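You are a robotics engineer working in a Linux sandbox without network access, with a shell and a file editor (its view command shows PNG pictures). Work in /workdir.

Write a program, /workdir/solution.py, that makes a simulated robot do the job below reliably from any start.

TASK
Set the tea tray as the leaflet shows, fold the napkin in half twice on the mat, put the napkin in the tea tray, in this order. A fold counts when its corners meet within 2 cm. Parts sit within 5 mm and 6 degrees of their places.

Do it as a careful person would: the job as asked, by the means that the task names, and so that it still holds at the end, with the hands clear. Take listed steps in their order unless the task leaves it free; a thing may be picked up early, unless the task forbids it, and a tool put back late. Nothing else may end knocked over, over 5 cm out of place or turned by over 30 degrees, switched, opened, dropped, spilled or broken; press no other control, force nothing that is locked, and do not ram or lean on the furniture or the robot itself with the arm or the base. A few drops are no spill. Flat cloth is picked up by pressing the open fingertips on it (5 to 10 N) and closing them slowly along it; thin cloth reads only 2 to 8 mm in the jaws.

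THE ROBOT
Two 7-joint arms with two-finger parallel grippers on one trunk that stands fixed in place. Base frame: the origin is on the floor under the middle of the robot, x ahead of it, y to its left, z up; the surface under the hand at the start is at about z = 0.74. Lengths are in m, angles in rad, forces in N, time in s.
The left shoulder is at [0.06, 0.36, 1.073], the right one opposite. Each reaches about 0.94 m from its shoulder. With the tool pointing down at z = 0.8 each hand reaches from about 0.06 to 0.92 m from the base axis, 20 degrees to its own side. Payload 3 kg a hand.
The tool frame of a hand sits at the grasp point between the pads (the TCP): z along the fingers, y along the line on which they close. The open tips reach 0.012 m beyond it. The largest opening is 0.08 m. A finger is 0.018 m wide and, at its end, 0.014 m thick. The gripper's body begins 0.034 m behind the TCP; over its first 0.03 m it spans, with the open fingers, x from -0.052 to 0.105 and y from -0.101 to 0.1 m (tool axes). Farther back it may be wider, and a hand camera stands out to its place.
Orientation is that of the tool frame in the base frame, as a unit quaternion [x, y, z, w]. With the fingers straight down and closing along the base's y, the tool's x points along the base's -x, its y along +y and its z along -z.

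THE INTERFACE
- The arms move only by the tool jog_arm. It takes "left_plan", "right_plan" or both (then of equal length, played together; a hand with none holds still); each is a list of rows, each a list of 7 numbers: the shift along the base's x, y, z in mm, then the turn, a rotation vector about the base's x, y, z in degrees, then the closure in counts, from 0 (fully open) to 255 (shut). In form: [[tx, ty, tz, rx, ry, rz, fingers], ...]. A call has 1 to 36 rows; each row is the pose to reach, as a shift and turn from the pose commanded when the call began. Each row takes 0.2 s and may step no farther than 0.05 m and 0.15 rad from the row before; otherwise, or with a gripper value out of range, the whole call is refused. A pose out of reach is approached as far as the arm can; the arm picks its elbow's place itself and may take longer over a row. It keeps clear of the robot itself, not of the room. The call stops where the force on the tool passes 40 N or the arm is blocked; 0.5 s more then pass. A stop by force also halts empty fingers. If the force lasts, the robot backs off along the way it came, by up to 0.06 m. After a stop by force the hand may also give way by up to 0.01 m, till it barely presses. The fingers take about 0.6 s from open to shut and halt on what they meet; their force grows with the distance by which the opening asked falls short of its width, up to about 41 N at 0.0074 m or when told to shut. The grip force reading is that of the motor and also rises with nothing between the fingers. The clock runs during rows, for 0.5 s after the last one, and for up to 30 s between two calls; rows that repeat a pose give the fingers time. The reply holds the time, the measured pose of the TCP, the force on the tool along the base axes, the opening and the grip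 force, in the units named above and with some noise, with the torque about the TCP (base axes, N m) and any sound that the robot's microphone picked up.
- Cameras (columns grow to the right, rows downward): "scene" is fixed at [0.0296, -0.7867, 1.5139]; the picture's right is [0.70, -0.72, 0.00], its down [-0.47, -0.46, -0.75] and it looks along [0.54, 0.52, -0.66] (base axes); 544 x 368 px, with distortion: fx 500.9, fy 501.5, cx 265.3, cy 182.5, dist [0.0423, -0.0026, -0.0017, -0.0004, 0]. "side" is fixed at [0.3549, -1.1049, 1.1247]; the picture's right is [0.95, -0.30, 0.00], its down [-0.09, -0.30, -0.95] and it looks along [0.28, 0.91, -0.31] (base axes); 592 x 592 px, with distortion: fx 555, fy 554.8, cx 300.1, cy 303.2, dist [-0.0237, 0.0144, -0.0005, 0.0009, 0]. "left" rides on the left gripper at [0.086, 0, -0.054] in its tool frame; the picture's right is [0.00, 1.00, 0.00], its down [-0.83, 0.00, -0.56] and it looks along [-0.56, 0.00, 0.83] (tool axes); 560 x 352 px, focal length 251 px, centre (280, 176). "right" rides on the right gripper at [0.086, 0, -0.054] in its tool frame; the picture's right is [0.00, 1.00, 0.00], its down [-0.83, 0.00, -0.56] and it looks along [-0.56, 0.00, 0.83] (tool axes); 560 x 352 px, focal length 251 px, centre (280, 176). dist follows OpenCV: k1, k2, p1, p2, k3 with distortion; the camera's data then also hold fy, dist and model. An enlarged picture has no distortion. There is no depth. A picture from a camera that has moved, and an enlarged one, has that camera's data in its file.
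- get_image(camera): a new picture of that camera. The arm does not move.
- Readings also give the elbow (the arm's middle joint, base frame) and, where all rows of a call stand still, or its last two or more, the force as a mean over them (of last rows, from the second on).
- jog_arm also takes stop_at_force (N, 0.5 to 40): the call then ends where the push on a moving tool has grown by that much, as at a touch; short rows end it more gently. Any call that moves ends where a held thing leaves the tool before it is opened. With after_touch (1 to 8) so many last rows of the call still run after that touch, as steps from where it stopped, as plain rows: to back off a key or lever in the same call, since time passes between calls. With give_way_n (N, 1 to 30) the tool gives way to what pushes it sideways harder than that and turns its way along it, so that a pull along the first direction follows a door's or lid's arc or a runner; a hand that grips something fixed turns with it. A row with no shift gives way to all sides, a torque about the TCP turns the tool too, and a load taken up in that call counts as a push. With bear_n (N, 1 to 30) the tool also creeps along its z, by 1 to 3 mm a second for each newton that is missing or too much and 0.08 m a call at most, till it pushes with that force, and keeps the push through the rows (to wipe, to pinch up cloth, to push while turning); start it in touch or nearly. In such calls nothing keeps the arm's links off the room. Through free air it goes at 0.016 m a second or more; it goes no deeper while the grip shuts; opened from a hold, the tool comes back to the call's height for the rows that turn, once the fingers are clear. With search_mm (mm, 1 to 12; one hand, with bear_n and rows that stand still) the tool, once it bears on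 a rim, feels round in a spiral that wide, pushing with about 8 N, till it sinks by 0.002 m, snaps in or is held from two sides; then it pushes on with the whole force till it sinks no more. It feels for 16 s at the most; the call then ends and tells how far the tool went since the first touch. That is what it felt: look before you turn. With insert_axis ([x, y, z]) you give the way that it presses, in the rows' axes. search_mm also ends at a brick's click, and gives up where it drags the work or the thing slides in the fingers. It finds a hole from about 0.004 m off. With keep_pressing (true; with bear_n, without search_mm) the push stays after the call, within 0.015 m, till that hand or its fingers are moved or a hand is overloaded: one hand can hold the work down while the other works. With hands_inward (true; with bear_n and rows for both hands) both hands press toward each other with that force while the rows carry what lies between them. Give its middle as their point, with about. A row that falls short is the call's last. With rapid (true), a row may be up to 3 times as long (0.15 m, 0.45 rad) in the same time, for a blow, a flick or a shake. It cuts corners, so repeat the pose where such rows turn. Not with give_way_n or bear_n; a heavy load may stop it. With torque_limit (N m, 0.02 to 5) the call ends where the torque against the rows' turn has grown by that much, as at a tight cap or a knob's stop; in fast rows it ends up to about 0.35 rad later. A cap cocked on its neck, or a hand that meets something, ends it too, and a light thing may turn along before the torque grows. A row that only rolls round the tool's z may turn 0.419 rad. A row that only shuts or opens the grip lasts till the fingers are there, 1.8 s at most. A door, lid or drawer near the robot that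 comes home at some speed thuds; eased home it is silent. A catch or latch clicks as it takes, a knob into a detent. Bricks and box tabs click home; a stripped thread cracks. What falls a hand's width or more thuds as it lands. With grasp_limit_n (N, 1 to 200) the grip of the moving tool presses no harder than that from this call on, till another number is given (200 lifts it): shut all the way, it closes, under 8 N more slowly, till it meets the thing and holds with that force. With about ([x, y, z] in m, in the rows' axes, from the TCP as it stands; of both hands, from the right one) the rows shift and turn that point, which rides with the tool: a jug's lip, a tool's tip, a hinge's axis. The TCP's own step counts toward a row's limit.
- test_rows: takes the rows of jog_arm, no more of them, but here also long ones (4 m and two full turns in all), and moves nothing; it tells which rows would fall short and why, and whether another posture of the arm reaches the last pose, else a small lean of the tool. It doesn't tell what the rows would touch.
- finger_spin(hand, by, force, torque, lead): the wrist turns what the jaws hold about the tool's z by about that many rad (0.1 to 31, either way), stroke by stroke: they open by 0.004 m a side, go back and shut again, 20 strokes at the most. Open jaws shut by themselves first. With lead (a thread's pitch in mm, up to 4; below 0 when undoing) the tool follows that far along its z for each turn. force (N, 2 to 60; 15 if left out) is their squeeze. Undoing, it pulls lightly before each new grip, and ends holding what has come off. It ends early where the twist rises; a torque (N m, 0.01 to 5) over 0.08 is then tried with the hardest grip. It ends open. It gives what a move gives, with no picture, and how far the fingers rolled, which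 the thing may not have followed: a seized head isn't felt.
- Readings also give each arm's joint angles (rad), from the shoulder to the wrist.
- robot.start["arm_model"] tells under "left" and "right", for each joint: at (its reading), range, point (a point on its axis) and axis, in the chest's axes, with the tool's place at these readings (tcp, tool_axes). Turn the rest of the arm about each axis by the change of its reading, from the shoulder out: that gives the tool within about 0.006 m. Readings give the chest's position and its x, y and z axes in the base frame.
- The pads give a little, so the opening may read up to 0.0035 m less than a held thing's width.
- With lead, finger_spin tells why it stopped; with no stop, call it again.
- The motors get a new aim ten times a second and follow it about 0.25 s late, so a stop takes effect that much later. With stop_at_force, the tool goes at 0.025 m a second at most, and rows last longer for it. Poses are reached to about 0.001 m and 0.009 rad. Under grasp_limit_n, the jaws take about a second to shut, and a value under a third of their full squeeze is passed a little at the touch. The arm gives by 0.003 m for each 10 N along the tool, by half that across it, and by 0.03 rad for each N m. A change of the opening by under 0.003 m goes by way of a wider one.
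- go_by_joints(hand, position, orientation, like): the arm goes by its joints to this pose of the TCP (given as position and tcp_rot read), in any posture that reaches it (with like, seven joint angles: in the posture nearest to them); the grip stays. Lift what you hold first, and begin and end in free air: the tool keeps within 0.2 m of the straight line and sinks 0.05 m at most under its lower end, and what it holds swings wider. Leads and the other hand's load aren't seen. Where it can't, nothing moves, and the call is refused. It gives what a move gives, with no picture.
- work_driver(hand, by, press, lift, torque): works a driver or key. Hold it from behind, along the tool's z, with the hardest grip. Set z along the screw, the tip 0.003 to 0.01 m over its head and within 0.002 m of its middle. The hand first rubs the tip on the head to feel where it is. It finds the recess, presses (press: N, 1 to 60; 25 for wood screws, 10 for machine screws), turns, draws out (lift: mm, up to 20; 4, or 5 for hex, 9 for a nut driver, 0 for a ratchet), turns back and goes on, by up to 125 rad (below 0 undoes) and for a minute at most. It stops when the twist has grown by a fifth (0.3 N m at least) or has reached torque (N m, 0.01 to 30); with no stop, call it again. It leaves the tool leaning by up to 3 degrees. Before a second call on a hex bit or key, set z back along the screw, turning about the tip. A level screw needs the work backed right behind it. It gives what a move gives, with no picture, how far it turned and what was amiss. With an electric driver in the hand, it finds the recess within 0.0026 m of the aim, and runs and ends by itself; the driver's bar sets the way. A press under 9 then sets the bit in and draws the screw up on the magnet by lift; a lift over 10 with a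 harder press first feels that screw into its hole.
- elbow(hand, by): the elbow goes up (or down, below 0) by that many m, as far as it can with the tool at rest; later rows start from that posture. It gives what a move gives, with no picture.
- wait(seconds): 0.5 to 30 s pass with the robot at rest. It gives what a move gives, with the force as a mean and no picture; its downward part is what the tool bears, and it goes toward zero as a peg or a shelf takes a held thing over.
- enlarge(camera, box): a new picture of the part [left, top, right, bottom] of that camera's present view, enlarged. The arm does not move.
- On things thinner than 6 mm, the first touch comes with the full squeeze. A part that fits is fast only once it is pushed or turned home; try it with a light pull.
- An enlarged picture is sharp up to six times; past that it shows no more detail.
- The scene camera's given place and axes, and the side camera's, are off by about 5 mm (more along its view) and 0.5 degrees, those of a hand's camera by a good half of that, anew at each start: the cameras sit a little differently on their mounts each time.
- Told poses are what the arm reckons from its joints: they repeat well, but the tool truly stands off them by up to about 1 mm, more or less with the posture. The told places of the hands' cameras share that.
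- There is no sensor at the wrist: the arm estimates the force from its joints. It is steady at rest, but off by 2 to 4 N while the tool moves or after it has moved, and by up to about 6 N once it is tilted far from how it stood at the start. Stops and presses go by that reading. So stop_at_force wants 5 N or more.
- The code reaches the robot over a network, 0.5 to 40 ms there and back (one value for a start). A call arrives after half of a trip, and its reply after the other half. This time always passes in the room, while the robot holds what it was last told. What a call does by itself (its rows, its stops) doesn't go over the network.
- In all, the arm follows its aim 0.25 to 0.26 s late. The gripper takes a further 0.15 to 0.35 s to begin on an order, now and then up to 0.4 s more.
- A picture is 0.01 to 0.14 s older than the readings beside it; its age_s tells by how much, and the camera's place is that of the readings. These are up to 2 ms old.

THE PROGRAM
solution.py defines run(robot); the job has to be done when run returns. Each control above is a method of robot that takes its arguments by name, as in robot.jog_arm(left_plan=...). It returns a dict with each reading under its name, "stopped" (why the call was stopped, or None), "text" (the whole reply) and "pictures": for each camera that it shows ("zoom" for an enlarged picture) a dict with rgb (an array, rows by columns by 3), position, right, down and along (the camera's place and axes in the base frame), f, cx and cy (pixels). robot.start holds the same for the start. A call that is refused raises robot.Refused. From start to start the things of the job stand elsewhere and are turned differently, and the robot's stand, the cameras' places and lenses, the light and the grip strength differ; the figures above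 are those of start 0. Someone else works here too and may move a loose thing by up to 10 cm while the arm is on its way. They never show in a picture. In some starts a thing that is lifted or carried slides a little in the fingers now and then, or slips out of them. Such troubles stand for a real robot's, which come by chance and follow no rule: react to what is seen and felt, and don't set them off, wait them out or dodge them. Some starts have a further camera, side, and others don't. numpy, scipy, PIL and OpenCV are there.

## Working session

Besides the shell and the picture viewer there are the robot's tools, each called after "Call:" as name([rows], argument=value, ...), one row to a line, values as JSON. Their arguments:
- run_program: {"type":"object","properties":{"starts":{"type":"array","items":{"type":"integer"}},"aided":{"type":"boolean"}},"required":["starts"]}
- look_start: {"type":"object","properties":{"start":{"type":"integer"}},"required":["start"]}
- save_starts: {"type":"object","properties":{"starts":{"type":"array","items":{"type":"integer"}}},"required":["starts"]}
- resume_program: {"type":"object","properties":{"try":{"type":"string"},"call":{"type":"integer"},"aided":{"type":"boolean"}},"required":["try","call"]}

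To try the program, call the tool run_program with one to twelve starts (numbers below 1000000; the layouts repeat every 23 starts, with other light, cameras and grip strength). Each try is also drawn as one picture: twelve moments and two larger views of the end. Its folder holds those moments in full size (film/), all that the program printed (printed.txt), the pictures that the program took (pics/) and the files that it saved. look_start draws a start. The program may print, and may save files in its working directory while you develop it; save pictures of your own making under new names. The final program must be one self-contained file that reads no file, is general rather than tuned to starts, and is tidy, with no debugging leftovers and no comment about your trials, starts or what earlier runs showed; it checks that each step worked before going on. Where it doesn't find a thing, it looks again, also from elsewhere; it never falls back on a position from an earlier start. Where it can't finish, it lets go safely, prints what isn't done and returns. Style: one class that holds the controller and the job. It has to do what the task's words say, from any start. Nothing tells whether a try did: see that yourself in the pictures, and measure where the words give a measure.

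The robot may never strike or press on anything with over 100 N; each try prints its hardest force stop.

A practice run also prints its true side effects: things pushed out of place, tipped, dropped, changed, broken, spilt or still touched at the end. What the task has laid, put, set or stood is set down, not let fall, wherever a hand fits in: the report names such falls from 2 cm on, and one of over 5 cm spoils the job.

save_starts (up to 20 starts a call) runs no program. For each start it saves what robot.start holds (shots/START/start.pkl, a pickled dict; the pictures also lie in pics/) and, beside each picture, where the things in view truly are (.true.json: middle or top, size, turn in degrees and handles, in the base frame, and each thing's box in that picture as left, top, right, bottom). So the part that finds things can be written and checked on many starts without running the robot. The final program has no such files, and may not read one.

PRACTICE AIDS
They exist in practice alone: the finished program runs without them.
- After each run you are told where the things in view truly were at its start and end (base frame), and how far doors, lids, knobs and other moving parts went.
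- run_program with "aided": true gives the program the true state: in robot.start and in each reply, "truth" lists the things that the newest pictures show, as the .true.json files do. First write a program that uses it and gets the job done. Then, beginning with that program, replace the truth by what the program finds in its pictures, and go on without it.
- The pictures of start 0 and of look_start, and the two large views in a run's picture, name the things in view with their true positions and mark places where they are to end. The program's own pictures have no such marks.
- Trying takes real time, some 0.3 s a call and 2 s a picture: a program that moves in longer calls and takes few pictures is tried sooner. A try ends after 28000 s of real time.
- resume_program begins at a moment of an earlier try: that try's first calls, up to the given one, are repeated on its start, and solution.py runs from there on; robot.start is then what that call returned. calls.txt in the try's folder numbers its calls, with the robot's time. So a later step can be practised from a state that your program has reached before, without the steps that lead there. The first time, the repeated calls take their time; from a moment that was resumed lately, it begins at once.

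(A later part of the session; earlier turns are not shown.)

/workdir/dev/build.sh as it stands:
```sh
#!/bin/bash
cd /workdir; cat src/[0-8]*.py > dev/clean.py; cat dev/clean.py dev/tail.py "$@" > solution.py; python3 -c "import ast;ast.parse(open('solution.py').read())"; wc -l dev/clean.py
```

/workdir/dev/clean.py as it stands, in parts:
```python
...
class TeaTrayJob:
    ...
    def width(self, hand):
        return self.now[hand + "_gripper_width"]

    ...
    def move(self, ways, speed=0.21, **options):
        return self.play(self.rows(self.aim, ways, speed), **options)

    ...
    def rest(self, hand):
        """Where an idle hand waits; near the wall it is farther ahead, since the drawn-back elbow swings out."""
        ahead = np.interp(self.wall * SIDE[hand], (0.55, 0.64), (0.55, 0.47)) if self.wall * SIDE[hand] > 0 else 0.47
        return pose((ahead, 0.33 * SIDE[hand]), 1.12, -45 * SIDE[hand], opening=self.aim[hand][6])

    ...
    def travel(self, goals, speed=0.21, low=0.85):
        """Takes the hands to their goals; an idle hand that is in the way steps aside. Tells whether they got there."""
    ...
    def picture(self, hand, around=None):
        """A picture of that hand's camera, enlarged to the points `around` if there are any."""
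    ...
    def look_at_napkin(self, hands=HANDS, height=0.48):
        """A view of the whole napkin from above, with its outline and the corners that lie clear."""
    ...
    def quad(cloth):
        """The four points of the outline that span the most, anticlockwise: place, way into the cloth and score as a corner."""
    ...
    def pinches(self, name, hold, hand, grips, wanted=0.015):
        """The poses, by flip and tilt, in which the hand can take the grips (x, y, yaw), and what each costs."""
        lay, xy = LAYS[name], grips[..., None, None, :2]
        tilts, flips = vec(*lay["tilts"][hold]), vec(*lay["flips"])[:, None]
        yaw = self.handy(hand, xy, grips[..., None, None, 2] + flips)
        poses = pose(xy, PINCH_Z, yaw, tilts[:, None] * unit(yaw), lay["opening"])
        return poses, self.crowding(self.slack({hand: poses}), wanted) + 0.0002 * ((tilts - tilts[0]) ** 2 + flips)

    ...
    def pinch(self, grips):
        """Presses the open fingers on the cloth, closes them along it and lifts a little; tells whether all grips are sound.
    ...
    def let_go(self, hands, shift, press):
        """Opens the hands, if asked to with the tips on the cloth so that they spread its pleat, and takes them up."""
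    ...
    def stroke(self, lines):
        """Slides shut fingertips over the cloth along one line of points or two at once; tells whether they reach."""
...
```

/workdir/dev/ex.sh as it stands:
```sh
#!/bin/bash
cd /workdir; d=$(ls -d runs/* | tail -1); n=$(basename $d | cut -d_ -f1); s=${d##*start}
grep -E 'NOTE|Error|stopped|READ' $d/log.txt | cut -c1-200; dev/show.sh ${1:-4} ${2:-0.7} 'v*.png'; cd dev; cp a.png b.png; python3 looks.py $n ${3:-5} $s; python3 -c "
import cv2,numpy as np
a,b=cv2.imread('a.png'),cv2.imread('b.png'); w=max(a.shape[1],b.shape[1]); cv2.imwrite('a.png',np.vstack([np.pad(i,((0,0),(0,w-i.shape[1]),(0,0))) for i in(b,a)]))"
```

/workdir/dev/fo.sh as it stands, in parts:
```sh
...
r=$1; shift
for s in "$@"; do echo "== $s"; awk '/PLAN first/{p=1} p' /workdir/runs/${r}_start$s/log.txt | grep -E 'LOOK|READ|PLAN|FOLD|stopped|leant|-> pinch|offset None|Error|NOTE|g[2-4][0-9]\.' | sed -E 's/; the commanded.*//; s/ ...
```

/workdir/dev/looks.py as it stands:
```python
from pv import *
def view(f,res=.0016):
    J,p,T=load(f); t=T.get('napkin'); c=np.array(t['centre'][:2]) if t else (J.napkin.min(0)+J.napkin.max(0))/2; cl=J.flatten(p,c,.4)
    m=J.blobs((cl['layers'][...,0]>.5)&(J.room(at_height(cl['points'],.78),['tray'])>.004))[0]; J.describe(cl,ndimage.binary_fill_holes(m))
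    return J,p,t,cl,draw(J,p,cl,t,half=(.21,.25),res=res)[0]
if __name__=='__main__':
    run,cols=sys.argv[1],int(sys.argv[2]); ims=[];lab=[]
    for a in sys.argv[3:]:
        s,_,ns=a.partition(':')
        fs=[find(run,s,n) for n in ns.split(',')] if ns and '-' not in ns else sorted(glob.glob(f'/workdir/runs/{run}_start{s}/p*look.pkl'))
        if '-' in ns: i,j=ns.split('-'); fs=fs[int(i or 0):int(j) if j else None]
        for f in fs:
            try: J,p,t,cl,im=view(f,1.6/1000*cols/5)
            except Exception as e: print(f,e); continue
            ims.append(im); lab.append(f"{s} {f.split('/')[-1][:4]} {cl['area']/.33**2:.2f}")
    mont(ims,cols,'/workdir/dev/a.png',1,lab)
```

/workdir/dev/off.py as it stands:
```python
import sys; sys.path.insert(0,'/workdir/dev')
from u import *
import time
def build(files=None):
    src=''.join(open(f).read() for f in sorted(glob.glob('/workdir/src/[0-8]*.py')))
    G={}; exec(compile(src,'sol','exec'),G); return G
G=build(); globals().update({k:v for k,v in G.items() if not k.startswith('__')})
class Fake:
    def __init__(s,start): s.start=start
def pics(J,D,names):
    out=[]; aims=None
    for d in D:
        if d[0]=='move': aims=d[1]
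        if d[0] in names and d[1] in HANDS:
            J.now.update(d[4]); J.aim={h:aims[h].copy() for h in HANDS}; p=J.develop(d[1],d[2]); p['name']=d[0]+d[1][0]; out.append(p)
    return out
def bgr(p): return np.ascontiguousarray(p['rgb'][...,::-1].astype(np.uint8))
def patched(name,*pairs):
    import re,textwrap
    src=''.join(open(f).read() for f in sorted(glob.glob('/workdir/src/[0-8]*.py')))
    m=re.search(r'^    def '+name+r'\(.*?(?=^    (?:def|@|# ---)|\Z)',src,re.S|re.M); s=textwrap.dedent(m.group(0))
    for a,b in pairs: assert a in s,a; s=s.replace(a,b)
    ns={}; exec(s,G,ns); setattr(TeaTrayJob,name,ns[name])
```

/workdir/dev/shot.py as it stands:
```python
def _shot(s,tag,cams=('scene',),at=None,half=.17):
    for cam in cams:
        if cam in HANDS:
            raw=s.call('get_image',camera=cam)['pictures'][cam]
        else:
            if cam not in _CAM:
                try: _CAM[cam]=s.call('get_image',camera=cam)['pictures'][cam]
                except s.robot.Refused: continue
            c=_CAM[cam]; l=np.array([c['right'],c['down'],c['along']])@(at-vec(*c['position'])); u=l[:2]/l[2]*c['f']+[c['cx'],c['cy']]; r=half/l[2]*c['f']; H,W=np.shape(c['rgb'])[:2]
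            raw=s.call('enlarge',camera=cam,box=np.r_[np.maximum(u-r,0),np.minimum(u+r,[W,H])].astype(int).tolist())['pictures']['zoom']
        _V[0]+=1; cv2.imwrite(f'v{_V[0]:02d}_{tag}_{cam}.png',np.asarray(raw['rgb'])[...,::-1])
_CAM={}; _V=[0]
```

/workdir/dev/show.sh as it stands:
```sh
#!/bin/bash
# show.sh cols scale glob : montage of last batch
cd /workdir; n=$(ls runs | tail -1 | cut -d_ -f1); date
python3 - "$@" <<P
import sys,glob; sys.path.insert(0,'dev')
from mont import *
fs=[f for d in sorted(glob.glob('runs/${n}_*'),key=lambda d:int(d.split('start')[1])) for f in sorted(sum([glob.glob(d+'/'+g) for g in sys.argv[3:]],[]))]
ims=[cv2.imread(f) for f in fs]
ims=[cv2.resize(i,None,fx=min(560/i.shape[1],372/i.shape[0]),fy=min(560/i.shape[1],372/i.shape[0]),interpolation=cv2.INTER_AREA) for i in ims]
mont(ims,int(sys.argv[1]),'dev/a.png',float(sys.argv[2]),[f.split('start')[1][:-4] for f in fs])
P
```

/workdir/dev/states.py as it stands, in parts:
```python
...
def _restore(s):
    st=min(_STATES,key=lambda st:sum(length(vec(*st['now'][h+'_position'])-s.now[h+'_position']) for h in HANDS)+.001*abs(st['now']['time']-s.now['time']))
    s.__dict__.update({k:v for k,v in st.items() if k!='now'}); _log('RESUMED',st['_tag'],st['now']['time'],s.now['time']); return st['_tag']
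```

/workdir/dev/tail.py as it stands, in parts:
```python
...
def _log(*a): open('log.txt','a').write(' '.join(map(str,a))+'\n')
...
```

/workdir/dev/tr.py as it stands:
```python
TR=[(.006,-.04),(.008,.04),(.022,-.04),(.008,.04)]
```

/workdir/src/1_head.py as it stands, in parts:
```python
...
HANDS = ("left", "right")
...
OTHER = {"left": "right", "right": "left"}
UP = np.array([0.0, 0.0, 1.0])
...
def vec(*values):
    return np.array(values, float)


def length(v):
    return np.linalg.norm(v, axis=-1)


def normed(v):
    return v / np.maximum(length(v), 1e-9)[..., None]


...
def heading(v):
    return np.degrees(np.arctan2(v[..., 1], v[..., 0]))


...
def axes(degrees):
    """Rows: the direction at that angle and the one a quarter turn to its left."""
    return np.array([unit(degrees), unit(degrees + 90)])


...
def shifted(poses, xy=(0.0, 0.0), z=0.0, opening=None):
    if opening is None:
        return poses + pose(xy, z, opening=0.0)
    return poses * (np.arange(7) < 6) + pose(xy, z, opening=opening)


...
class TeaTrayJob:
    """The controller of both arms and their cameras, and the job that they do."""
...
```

View /workdir/dev/a.png

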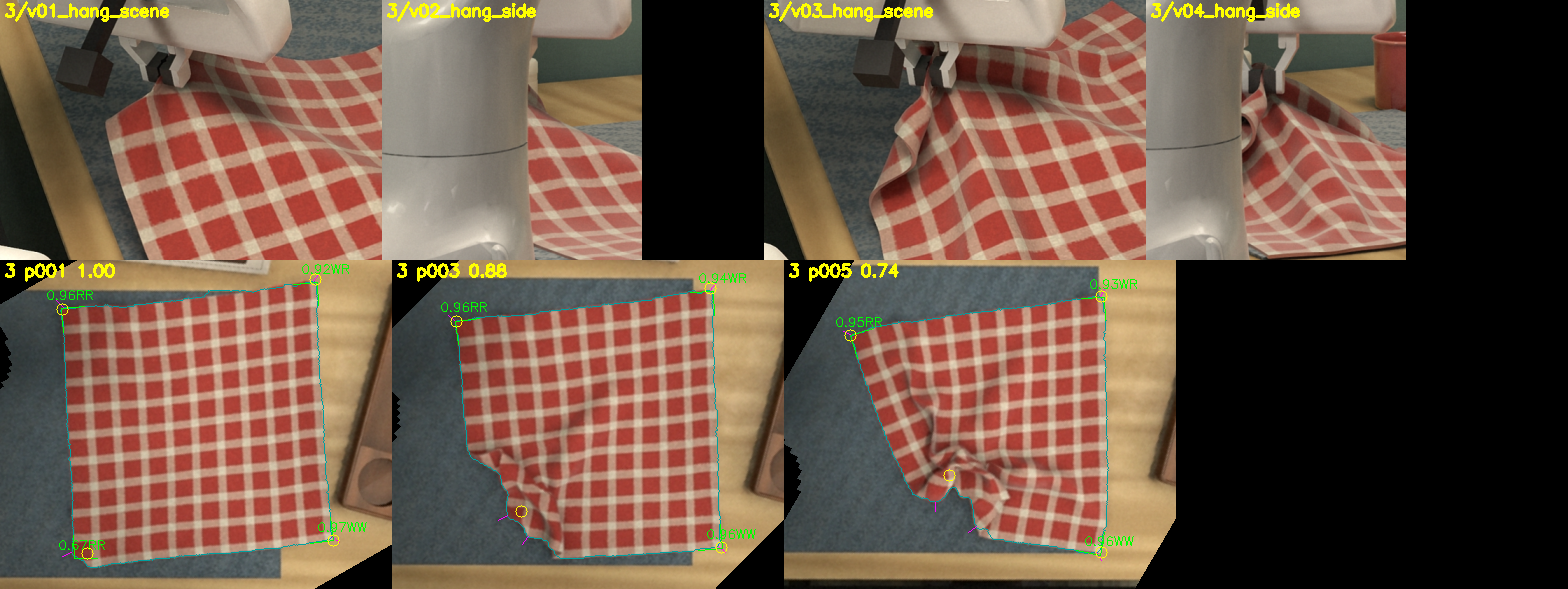

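```bash
cd /workdir; cat > dev/x11.py <<'E'
def _flick(s,cloth,k,depth,turn,lift,back,opening,press):
    d=normed(cloth['inside'].mean(0)-k['at']); at=k['at']+depth*d; grip=vec(*at,heading(d)+turn)
    o={h:s.pinches('rope',0,h,grip) for h in HANDS}; hand=min(HANDS,key=lambda h:o[h][1].min()); down=shifted(o[hand][0].reshape(-1,7)[o[hand][1].argmin()],opening=opening)
    s.travel({hand:shifted(down,z=.07),OTHER[hand]:s.rest(OTHER[hand])})
    def note(t):
        C=np.array(_T['napkin']['own_corners']); c=C[np.argmin(length(C[:,:2]-at))]; p=s.aim[hand][:3]-.012*UP
        _log('NOTE',t,'corner from tips',(1000*np.r_[(c-p)[:2]@axes(heading(-d)).T,(c-p)[2]]).round(),round(1000*length(c-p)),'z',round(1000*(c[2]-.743)),s.width(hand))
    s.pinch({hand:dict(down=down,sweep=vec(0,0),bare=False,thin=.0008,thick=.02)}); g=s.aim[hand].copy()
    s.picture(hand); note('shut')
    s.move({hand:[shifted(g,z=lift-.012)]},.08); _shot(s,'up',['scene',hand],s.aim[hand][:3]-.02*UP,.08); note('up')
    s.move({hand:[shifted(g,back*d,z=-.006)]},.06); s.picture(hand); note('down')
    s.let_go([hand],vec(0,0),press)
def _run(s):
    _restore(s)
    for a in TR:
        cloth=s.look_at_napkin(); q=s.quad(cloth); k=min(q,key=lambda k:k['score'])
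        _log('NOTE scores',[round(float(k['score']),2) for k in q],_T['napkin']['own_corners'])
        if k['score']>.85: return
        if a: _flick(s,cloth,k,*a)
        else:
            d=normed(cloth['inside'].mean(0)-k['at']); s.stroke([(k['at']+.012*d,k['at']-.025*d)])
    cloth=s.look_at_napkin(); _log('NOTE scores',[round(float(k['score']),2) for k in s.quad(cloth)],_T['napkin']['own_corners'])
TeaTrayJob.run=_run
E
echo 'TR=[(.055,0,.035,.012,36,True),None]' > dev/tr.py; dev/build.sh dev/c1.py dev/states.py dev/shot.py dev/tr.py dev/x11.py
```

```text
1716 dev/clean.py
```

Call:
resume_program(try="062_start3", call=64, aided=true)

```text
start 3: the program ran to its end; ended at 231 s after 42 calls; force stops 0; side effects: none; picture: runs/074_start3/film.png
truly, at the start (base frame, m): tea tray middle [0.44, -0.398, 0.751], turned 165.0 degrees; tea caddy middle [0.376, 0.415, 0.776], turned 141.0 degrees; sugar tin middle [0.282, 0.432, 0.767], turned -170.0 degrees; milk powder tin middle [0.479, 0.425, 0.765], turned -119.0 degrees; enamel cup middle [0.625, 0.362, 0.771], turned 33.0 degrees; napkin middle [0.421, 0.071, 0.76], its own corners [[0.376, 0.168, 0.772], [0.395, 0.063, 0.744], [0.468, 0.043, 0.774], [0.491, 0.142, 0.744]], 24% lying open; tea tray top [0.477, -0.408, 0.746], turned 165.0 degrees; tea tray leaflet middle [0.74, 0.064, 0.873], turned -95.0 degrees
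truly, at the end (base frame, m): tea tray middle [0.44, -0.398, 0.751], turned 165.0 degrees; tea caddy middle [0.376, 0.415, 0.776], turned 141.0 degrees; sugar tin middle [0.282, 0.432, 0.767], turned -170.0 degrees; milk powder tin middle [0.479, 0.425, 0.765], turned -119.0 degrees; enamel cup middle [0.625, 0.362, 0.771], turned 33.0 degrees; napkin middle [0.403, -0.025, 0.744], its own corners [[0.263, -0.202, 0.741], [0.587, -0.176, 0.743], [0.551, 0.146, 0.75], [0.239, 0.114, 0.744]], 96% lying open; mat top [0.42, 0.095, 0.743], turned -90.0 degrees; tea tray top [0.477, -0.408, 0.746], turned 165.0 degrees; tea tray leaflet middle [0.74, 0.064, 0.873], turned -95.0 degrees
```

```bash
cd /workdir; dev/ex.sh 4 0.7 4
```

```text
NOTE scores [0.96, 0.67, 0.97, 0.92] [[0.285, -0.222, 0.741], [0.618, -0.198, 0.741], [0.58, 0.126, 0.751], [0.268, 0.094, 0.744]]
NOTE shut corner from tips [48. 12. -1.] 49 z 1 0.044
NOTE up corner from tips [ 48.  12. -24.] 55 z 1 0.044
NOTE down corner from tips [58. 12. -0.] 59 z 1 0.044
NOTE scores [0.96, 0.7, 0.97, 0.93] [[0.274, -0.207, 0.741], [0.608, -0.19, 0.743], [0.554, 0.138, 0.749], [0.265, 0.099, 0.744]]
NOTE scores [0.96, 0.69, 0.97, 0.93] [[0.263, -0.202, 0.741], [0.587, -0.176, 0.743], [0.551, 0.146, 0.75], [0.239, 0.114, 0.744]]
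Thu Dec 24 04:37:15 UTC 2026
```

View /workdir/dev/a.png

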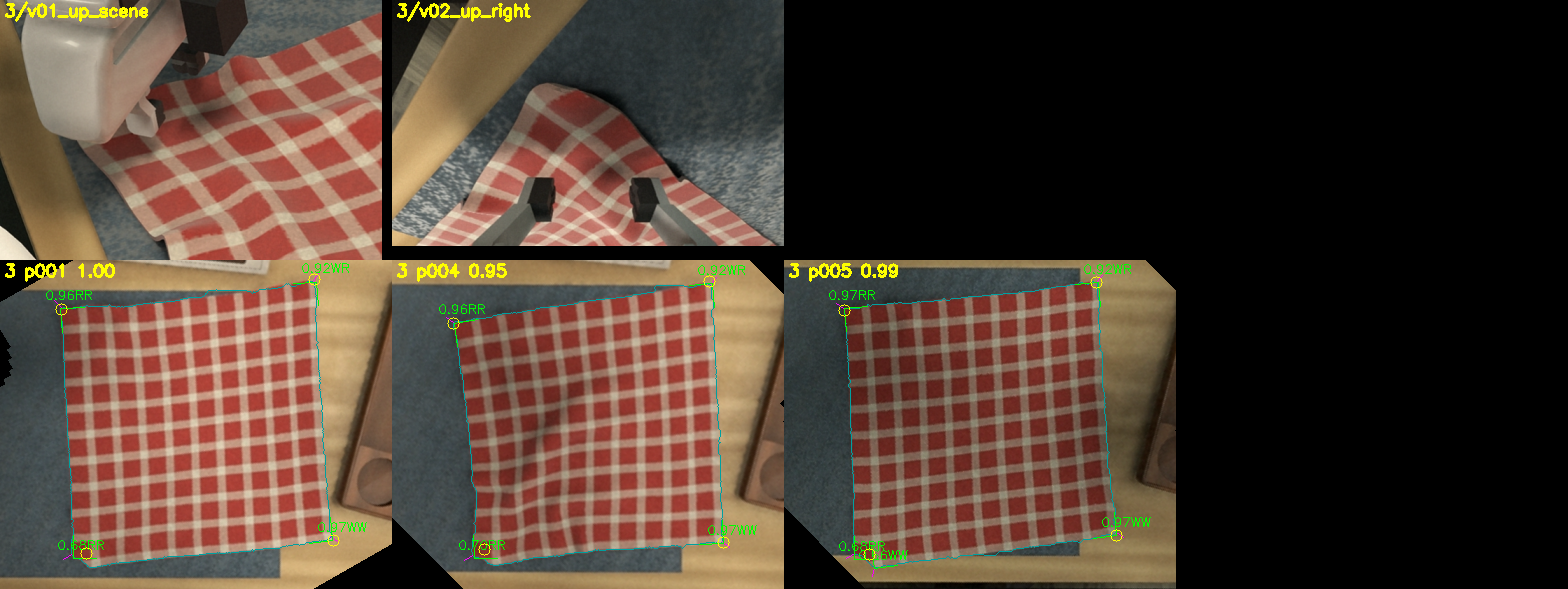

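```bash
cd /workdir; grep -A14 ' pinch \[' runs/074_start3/log.txt | sed -E 's/; the commanded.*//; s/  +/ /g' | cut -c1-220 | head -16;  echo 'TR=[(.058,0,.035,.012,48,True),None]' > dev/tr.py; dev/build.sh dev/c1.py dev/states.py dev/shot.py dev/tr.py dev/x11.py
```

```text
 158.7 #67 pinch [{right:{down:[0.3018, 0.0739, 0.758, -42.7339, 0.0, 0.0, 36.0], sweep:[0.0, 0.0], bare:False, thin:0.0008, thick:0.0200}}] 
 . r[0.3018, 0.0745, 0.7569] F[-0.1, 1.2, -0.5] w0.0355 g0.0 touch
 . r[0.3019, 0.075, 0.7568] F[0.0, -3.5, 9.6] w0.0 g16.9 
 . r[0.3022, 0.0743, 0.7569] F[0.3, -2.0, -0.6] w0.0396 g0.1 touch
 . r[0.3027, 0.0745, 0.7566] F[2.0, 0.4, 4.1] w0.0 g16.8 
 . r[0.302, 0.0741, 0.757] F[1.7, 0.5, 0.9] w0.044 g0.1 touch
 . r[0.3026, 0.0753, 0.7568] F[1.7, 0.4, 7.0] w0.0 g16.0 
 -> pinch False
 pic p002_ right 
NOTE shut corner from tips [48. 12. -1.] 49 z 1 0.044
NOTE up corner from tips [ 48. 12. -24.] 55 z 1 0.044
 pic p003_ right 
NOTE down corner from tips [58. 12. -0.] 59 z 1 0.044
 205.0 #92 let_go [[right], [0.0, 0.0], True] 
 JOINTS go_by_joints right [0.9, -0.1, -0.5, 2.1, 0.4, 1.4, 1.1] [0.9, -0.1, -0.5, 2.1, 0.4, 1.4, 1.1] None
1716 dev/clean.py
```

Call:
resume_program(try="062_start3", call=64, aided=true)

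```text
start 3: the program ran to its end; ended at 197 s after 28 calls; force stops 0; side effects: none; picture: runs/075_start3/film.png
truly, at the start (base frame, m): tea tray middle [0.44, -0.398, 0.751], turned 165.0 degrees; tea caddy middle [0.376, 0.415, 0.776], turned 141.0 degrees; sugar tin middle [0.282, 0.432, 0.767], turned -170.0 degrees; milk powder tin middle [0.479, 0.425, 0.765], turned -119.0 degrees; enamel cup middle [0.625, 0.362, 0.771], turned 33.0 degrees; napkin middle [0.421, 0.071, 0.76], its own corners [[0.376, 0.168, 0.772], [0.395, 0.063, 0.744], [0.468, 0.043, 0.774], [0.491, 0.142, 0.744]], 24% lying open; tea tray top [0.477, -0.408, 0.746], turned 165.0 degrees; tea tray leaflet middle [0.74, 0.064, 0.873], turned -95.0 degrees
truly, at the end (base frame, m): tea tray middle [0.44, -0.398, 0.751], turned 165.0 degrees; tea caddy middle [0.376, 0.415, 0.776], turned 141.0 degrees; sugar tin middle [0.282, 0.432, 0.767], turned -170.0 degrees; milk powder tin middle [0.479, 0.425, 0.765], turned -119.0 degrees; enamel cup middle [0.625, 0.362, 0.771], turned 33.0 degrees; napkin middle [0.414, -0.03, 0.744], its own corners [[0.271, -0.204, 0.741], [0.594, -0.185, 0.743], [0.567, 0.137, 0.75], [0.235, 0.128, 0.744]], 96% lying open; mat top [0.42, 0.095, 0.743], turned -90.0 degrees; tea tray top [0.477, -0.408, 0.746], turned 165.0 degrees; tea tray leaflet middle [0.74, 0.064, 0.873], turned -95.0 degrees
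```

```bash
cd /workdir; dev/ex.sh 4 0.7 4
```

```text
NOTE scores [0.96, 0.68, 0.97, 0.93] [[0.285, -0.222, 0.741], [0.618, -0.198, 0.741], [0.58, 0.126, 0.751], [0.268, 0.094, 0.744]]
NOTE shut corner from tips [ 33. -12.  -7.] 36 z 7 0.0019
NOTE up corner from tips [ 32. -13.  -4.] 35 z 33 0.0019
NOTE down corner from tips [ 33. -16.  -1.] 37 z 7 0.0019
NOTE scores [0.95, 0.74, 0.97, 0.93] [[0.27, -0.199, 0.741], [0.606, -0.195, 0.742], [0.567, 0.134, 0.749], [0.273, 0.105, 0.748]]
NOTE scores [0.97, 0.92, 0.97, 0.94] [[0.271, -0.204, 0.741], [0.594, -0.185, 0.743], [0.567, 0.137, 0.75], [0.235, 0.128, 0.744]]
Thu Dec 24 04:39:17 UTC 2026
```

View /workdir/dev/a.png

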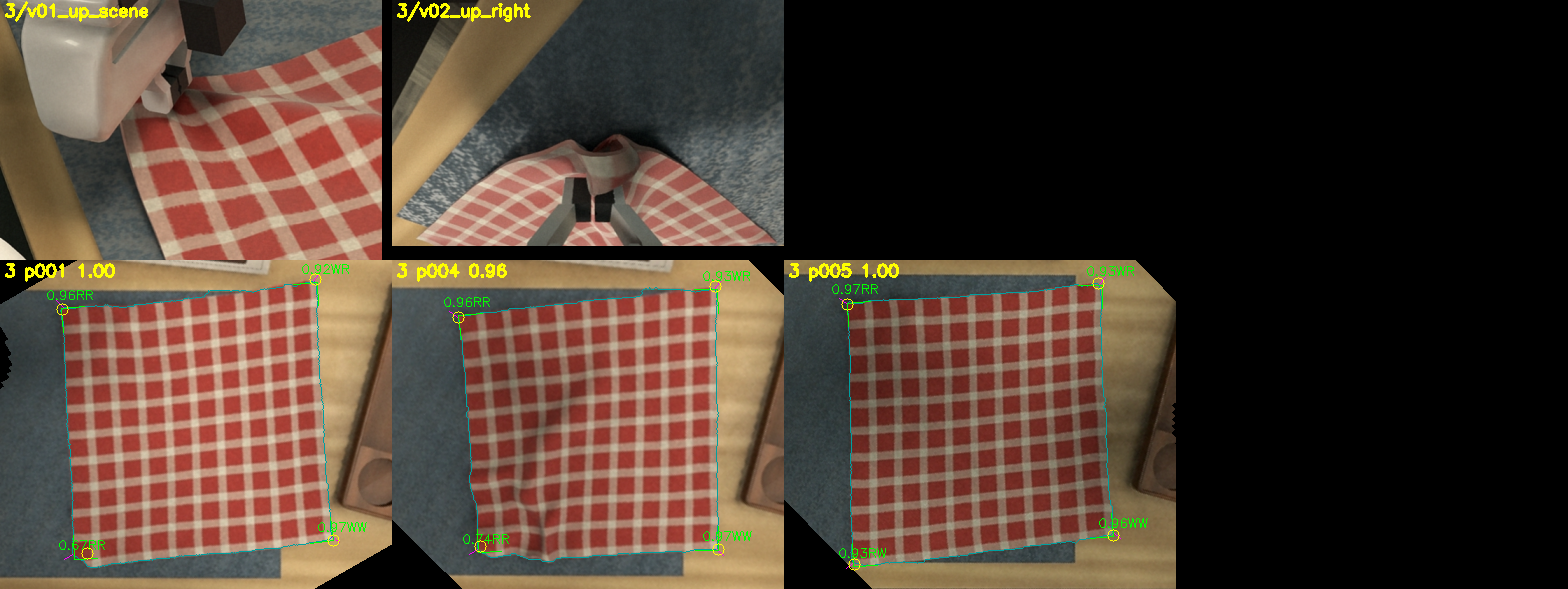

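```bash
cd /workdir; cat dev/pst.py | head -30; cd dev; python3 pst.py 062 | cut -c1-400
```

```text
import sys,glob,re,collections
C=collections.defaultdict(list)
for run in sys.argv[1:]:
  for f in sorted(glob.glob(f'/workdir/runs/{run}_start*/log.txt')):
    L=open(f).read().split('\n'); name=None; inp=False; seq=None
    for l in L:
        m=re.search(r'PLAN (\w+) cost',l)
        if m: name=m.group(1)
        if re.search(r'#\d+ +pinch',l): inp=True; seq={'l':[], 'r':[]}; continue
        if inp and ('-> pinch' in l or 'File' in l):
            inp=False
            for h in seq:
                if seq[h]: C[name].append(' '.join(f'{1000*w:.1f}'+b for w,b in seq[h]))
        if inp and ' . ' in l and 'touch' not in l and 'left the' not in l:
            for h,fz,w in re.findall(r'([lr])\[[^]]*\] F\[[^,]*,[^,]*,([^]]*)\] w([\d.]+)',l): seq[h].append((float(w),'' if float(fz)>4.5 else 'b'))
for k,v in C.items(): print(k,len(v),' | '.join(v))
rope 26 1.8 | 2.2 | 2.2 | 1.9 | 2.2 | 6.5 | 1.8 | 1.9 | 1.7 | 2.1 | 2.2 | 0.0 0.0 2.2 | 1.8 | 5.2 | 1.8 | 2.2 | 2.0 | 2.7b | 3.0 | 2.5 | 6.3b | 2.2 | 2.4 | 1.9 | 3.0 | 1.9
triangle 20 2.2b | 1.8 | 7.6 | 2.5b | 2.1 | 11.4b | 2.1 | 2.1b | 1.7 | 2.3b | 2.1b | 2.1b | 5.8 | 7.9b | 2.2b | 3.7 | 2.6b | 2.2b | 2.6b | 0.0 2.2
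sheet 52 0.0 0.0 1.8 | 2.9b | 1.6 | 2.2b | 7.0 | 1.9 | 1.9b | 2.2b | 3.8 | 2.2b | 1.7 | 2.1b | 2.5 | 2.5 | 2.3 | 0.0 0.0 2.1 | 7.8 | 0.0 1.7 | 2.3b | 2.1 | 2.3b | 4.2 | 2.2 | 1.8 | 1.8 | 6.7 | 2.5 | 2.2 | 4.7 | 1.8 | 6.5 | 2.5b | 2.2 | 2.2 | 2.2 | 1.9b | 1.5 | 1.9 | 2.2 | 2.1 | 0.0 1.8 | 1.9 | 5.7 | 2.0b | 2.5b | 1.8 | 8.5 | 0.0 2.2 | 2.9 | 1.8b | 35.7b 1.9b | 35.0b 2.6b
square 18 1.8 | 2.2 | 1.9 | 0.0 6.4 | 2.0 | 1.8 | 2.1 | 1.9 | 1.8 | 1.8 | 6.7 | 0.0 1.9 | 11.5 | 2.0 | 6.7 | 0.0 3.2 | 2.2 | 2.2
first 24 2.2 | 1.8 | 1.9 | 1.9 | 2.0 | 2.0 | 1.9 | 2.1 | 2.1 | 1.9 | 2.1 | 2.1 | 0.0 0.0 0.0 | 1.9 | 1.9 | 1.9 | 1.8 | 2.2 | 2.2 | 2.2 | 1.9 | 1.9 | 2.1b | 2.1
second 16 7.2 7.6 1.8 | 2.9 | 2.9 | 6.4 | 6.2 | 4.8 3.0 | 2.7 | 1.9 2.1 2.1 | 6.6 | 2.2 2.7 | 2.2 | 2.2 2.9 | 7.4 | 3.7 | 3.2 | 8.0
carry 12 5.4 | 2.2 1.9 0.0 | 2.2 8.3 1.6 | 8.7 0.0 0.0 | 0.0 2.0 1.8 | 2.1 1.7 0.0 | 0.0 0.0 0.0 | 1.6 0.0 0.0 | 1.9 1.6 0.0 | 1.8 1.6 1.6 | 3.3 | 2.2
```

```bash
cd /workdir/dev; cat t10.py; echo ----; cat t24.py; echo ----; cat pv.py | head -20; grep -n -A12 'def napkin_pixels' ../src/4_survey.py; ls ../runs | grep -E '^06[0-2]' | tr '\n' ' '
```

```text
from pv import *
def state(s):
    f=sorted(glob.glob(f'/workdir/runs/0[45]*_start{s}/p*.pkl'))[-1]; J,p,T=load(f)
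    J.parts={n:at_height(J.pocket(n),TRAY_FLOOR_Z) for n in PARTS}; J.load={h:None for h in HANDS}; J.mat=vec(*T['matT']['top'][:2],0); J.mat_half=MAT_HALF; return J
if __name__=='__main__':
  for s in sys.argv[1:]:
    J=state(s); print('start',s,'mat',J.mat,'leaf',J.leaflet,'tray',J.tray)
    name='rope'; grips=np.array([[*J.mat[:2],30]])
    while True:
        t=time.time(); pl=J.plan_lay(name,[(0,grips),(0,grips[::-1])][:1+(name in('triangle','sheet'))])
        if not pl: print('  ',name,'none'); break
        rows=J.rows({h:w[0] for h,w in pl['ways'].items()},pl['ways'],.1,30); c=J.footprint(name,pl['site'])
        oh=(abs((c-J.mat[:2])@axes(J.mat[2]).T)-J.mat_half).max()
        print(f"   {name:8s} {time.time()-t:.1f}s cost {pl['cost']:.2f} room {J.slack(rows).min():.3f} mid {(c.mean(0)-J.mat[:2]).round(2)} dir {wrap(pl['site'][2]):.0f} over {oh:.3f}",*[f"{h[0]} {w[0][3]:.0f}>{w[-1][3]:.0f} t{w[0][4:6]@unit(w[0][3]):.0f} L{length(w[:,4:6]).max():.0f}" for h,w in pl['ways'].items()])
        if not LAYS[name]['then']: break
        name,*g=LAYS[name]['then']; grips=placed(pl['site'],g)
----
from t10 import *
patched('plan_lay',('if plan["cost"] < 7','if plan["cost"] < 99'),("if start_costs.min() > 1.2:","print('    start',hands,grips[:,:2].round(2).tolist(),start_costs.min().round(2))\n        if start_costs.min() > 1.2:"),("    plans = []","    plans = []; print('  best totals',np.sort([o[0] for o in options])[:3])"))
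for s in sys.argv[1:]:
    J=state(s); print('start',s,'mat',J.mat,'leaf',J.leaflet,'wall',J.wall)
    for prev in ('sheet','square'):
        S,C=J.sites(prev); st=J.strain(prev,S); k=np.argsort(C+st)[:3]
        print(prev,np.c_[S[k],C[k],st[k],J.ease('first',placed(S[k][:,None],LAYS[prev]['then'][1:]))].round(2).tolist())
    for prev in ('first','second'):
        S,C=J.sites(prev); st=J.strain(prev,S); k=np.argsort(C+st)[:6]
        print(prev); print(np.c_[S[k],C[k],st[k],J.ease(LAYS[prev]['then'][0],placed(S[k][:,None],LAYS[prev]['then'][1:]))].round(2))
----
import sys; sys.path.insert(0,'/workdir/dev')
from off import *
def load(f):
    p,st,T=pickle.load(open(f,'rb')); J=TeaTrayJob.__new__(TeaTrayJob); J.__dict__.update(st); J.best_sites={}
    p['rgb']=p['rgb'].astype(np.float32); p['colour']=p['colour'].astype(np.float32); return J,p,T
def find(run,s,n): return sorted(glob.glob(f'/workdir/runs/{run}_start{s}/p{int(n):03d}_*.pkl'))[0]
def draw(J,p,cloth,t=None,half=(.25,.28),res=.0012,c=None):
    if c is None: c=(cloth['inside'].min(0)+cloth['inside'].max(0))/2
    P=J.plane(c,half,res,.745)[::-1,::-1]; im=np.ascontiguousarray(np.nan_to_num(J.sample(p,p['rgb'],P))[...,::-1].astype(np.uint8))
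    Q=lambda q: tuple(np.round(((P[0,0,:2]-np.array(q[:2]))/res)[::-1]).astype(int).tolist())
    if cloth:
        m=(J.read(cloth,P[...,:2])[...,0]>.5).astype(np.uint8); cv2.drawContours(im,cv2.findContours(m,0,1)[0],-1,(160,160,0),1)
        for tip,d in cloth['tips']: cv2.line(im,Q(tip),Q(tip-.012*d),(255,0,255),1)
        for k in cloth['corners']:
            for e in k['edges']:
                cv2.line(im,Q(k['at']),Q(k['at']+.03*e),(0,255,0),1)
            cv2.putText(im,f"{k['score']:.2f}"+''.join('WR'[int(b>0)] for b in k['begins']),Q(k['at']+[.012,.02]),0,.42,(0,255,0),1)
    if t:
        for q in t['own_corners']: cv2.circle(im,Q(q),6,(0,255,255),1)
    return im,Q
136:    def napkin_pixels(self, picture):
137-        """The pixels that show the napkin: its red checks and the white between them."""
138-        red, blue, light = np.moveaxis(picture["colour"].astype(np.float32), -1, 0)
139-        scale = picture["f"] / (picture["position"][2] - MAT_Z)
140-        checks = (red > 0.55) & (blue > 0.08) & ~self.leaflet_pixels(picture)
141-        near = self.morph(checks, cv2.MORPH_DILATE, np.ceil(0.016 * scale))
142-        weight, level = (cv2.GaussianBlur(checks * layer, (0, 0), 0.008 * scale) for layer in (1.0, red + light))
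143-        bright = red + light > level / (weight + 1e-6) - 0.3
144-        cloth = checks | (near & bright & (blue > 0.13) & (red - 0.5 * blue > -0.37))
145-        return self.morph(self.morph(cloth, cv2.MORPH_CLOSE, np.ceil(0.002 * scale)), cv2.MORPH_OPEN, np.ceil(0.002 * scale))
146-
147-    def find_tray(self, pictures):
148-        """Looks for the tray anywhere on the table."""
060_start17 061_start0 061_start1 061_start10 061_start13 061_start17 061_start19 061_start20 061_start21 061_start3 061_start6 061_start7 061_start9 062_start0 062_start1 062_start10 062_start13 062_start17 062_start19 062_start20 062_start21 062_start3 062_start6 062_start7 062_start9 
```

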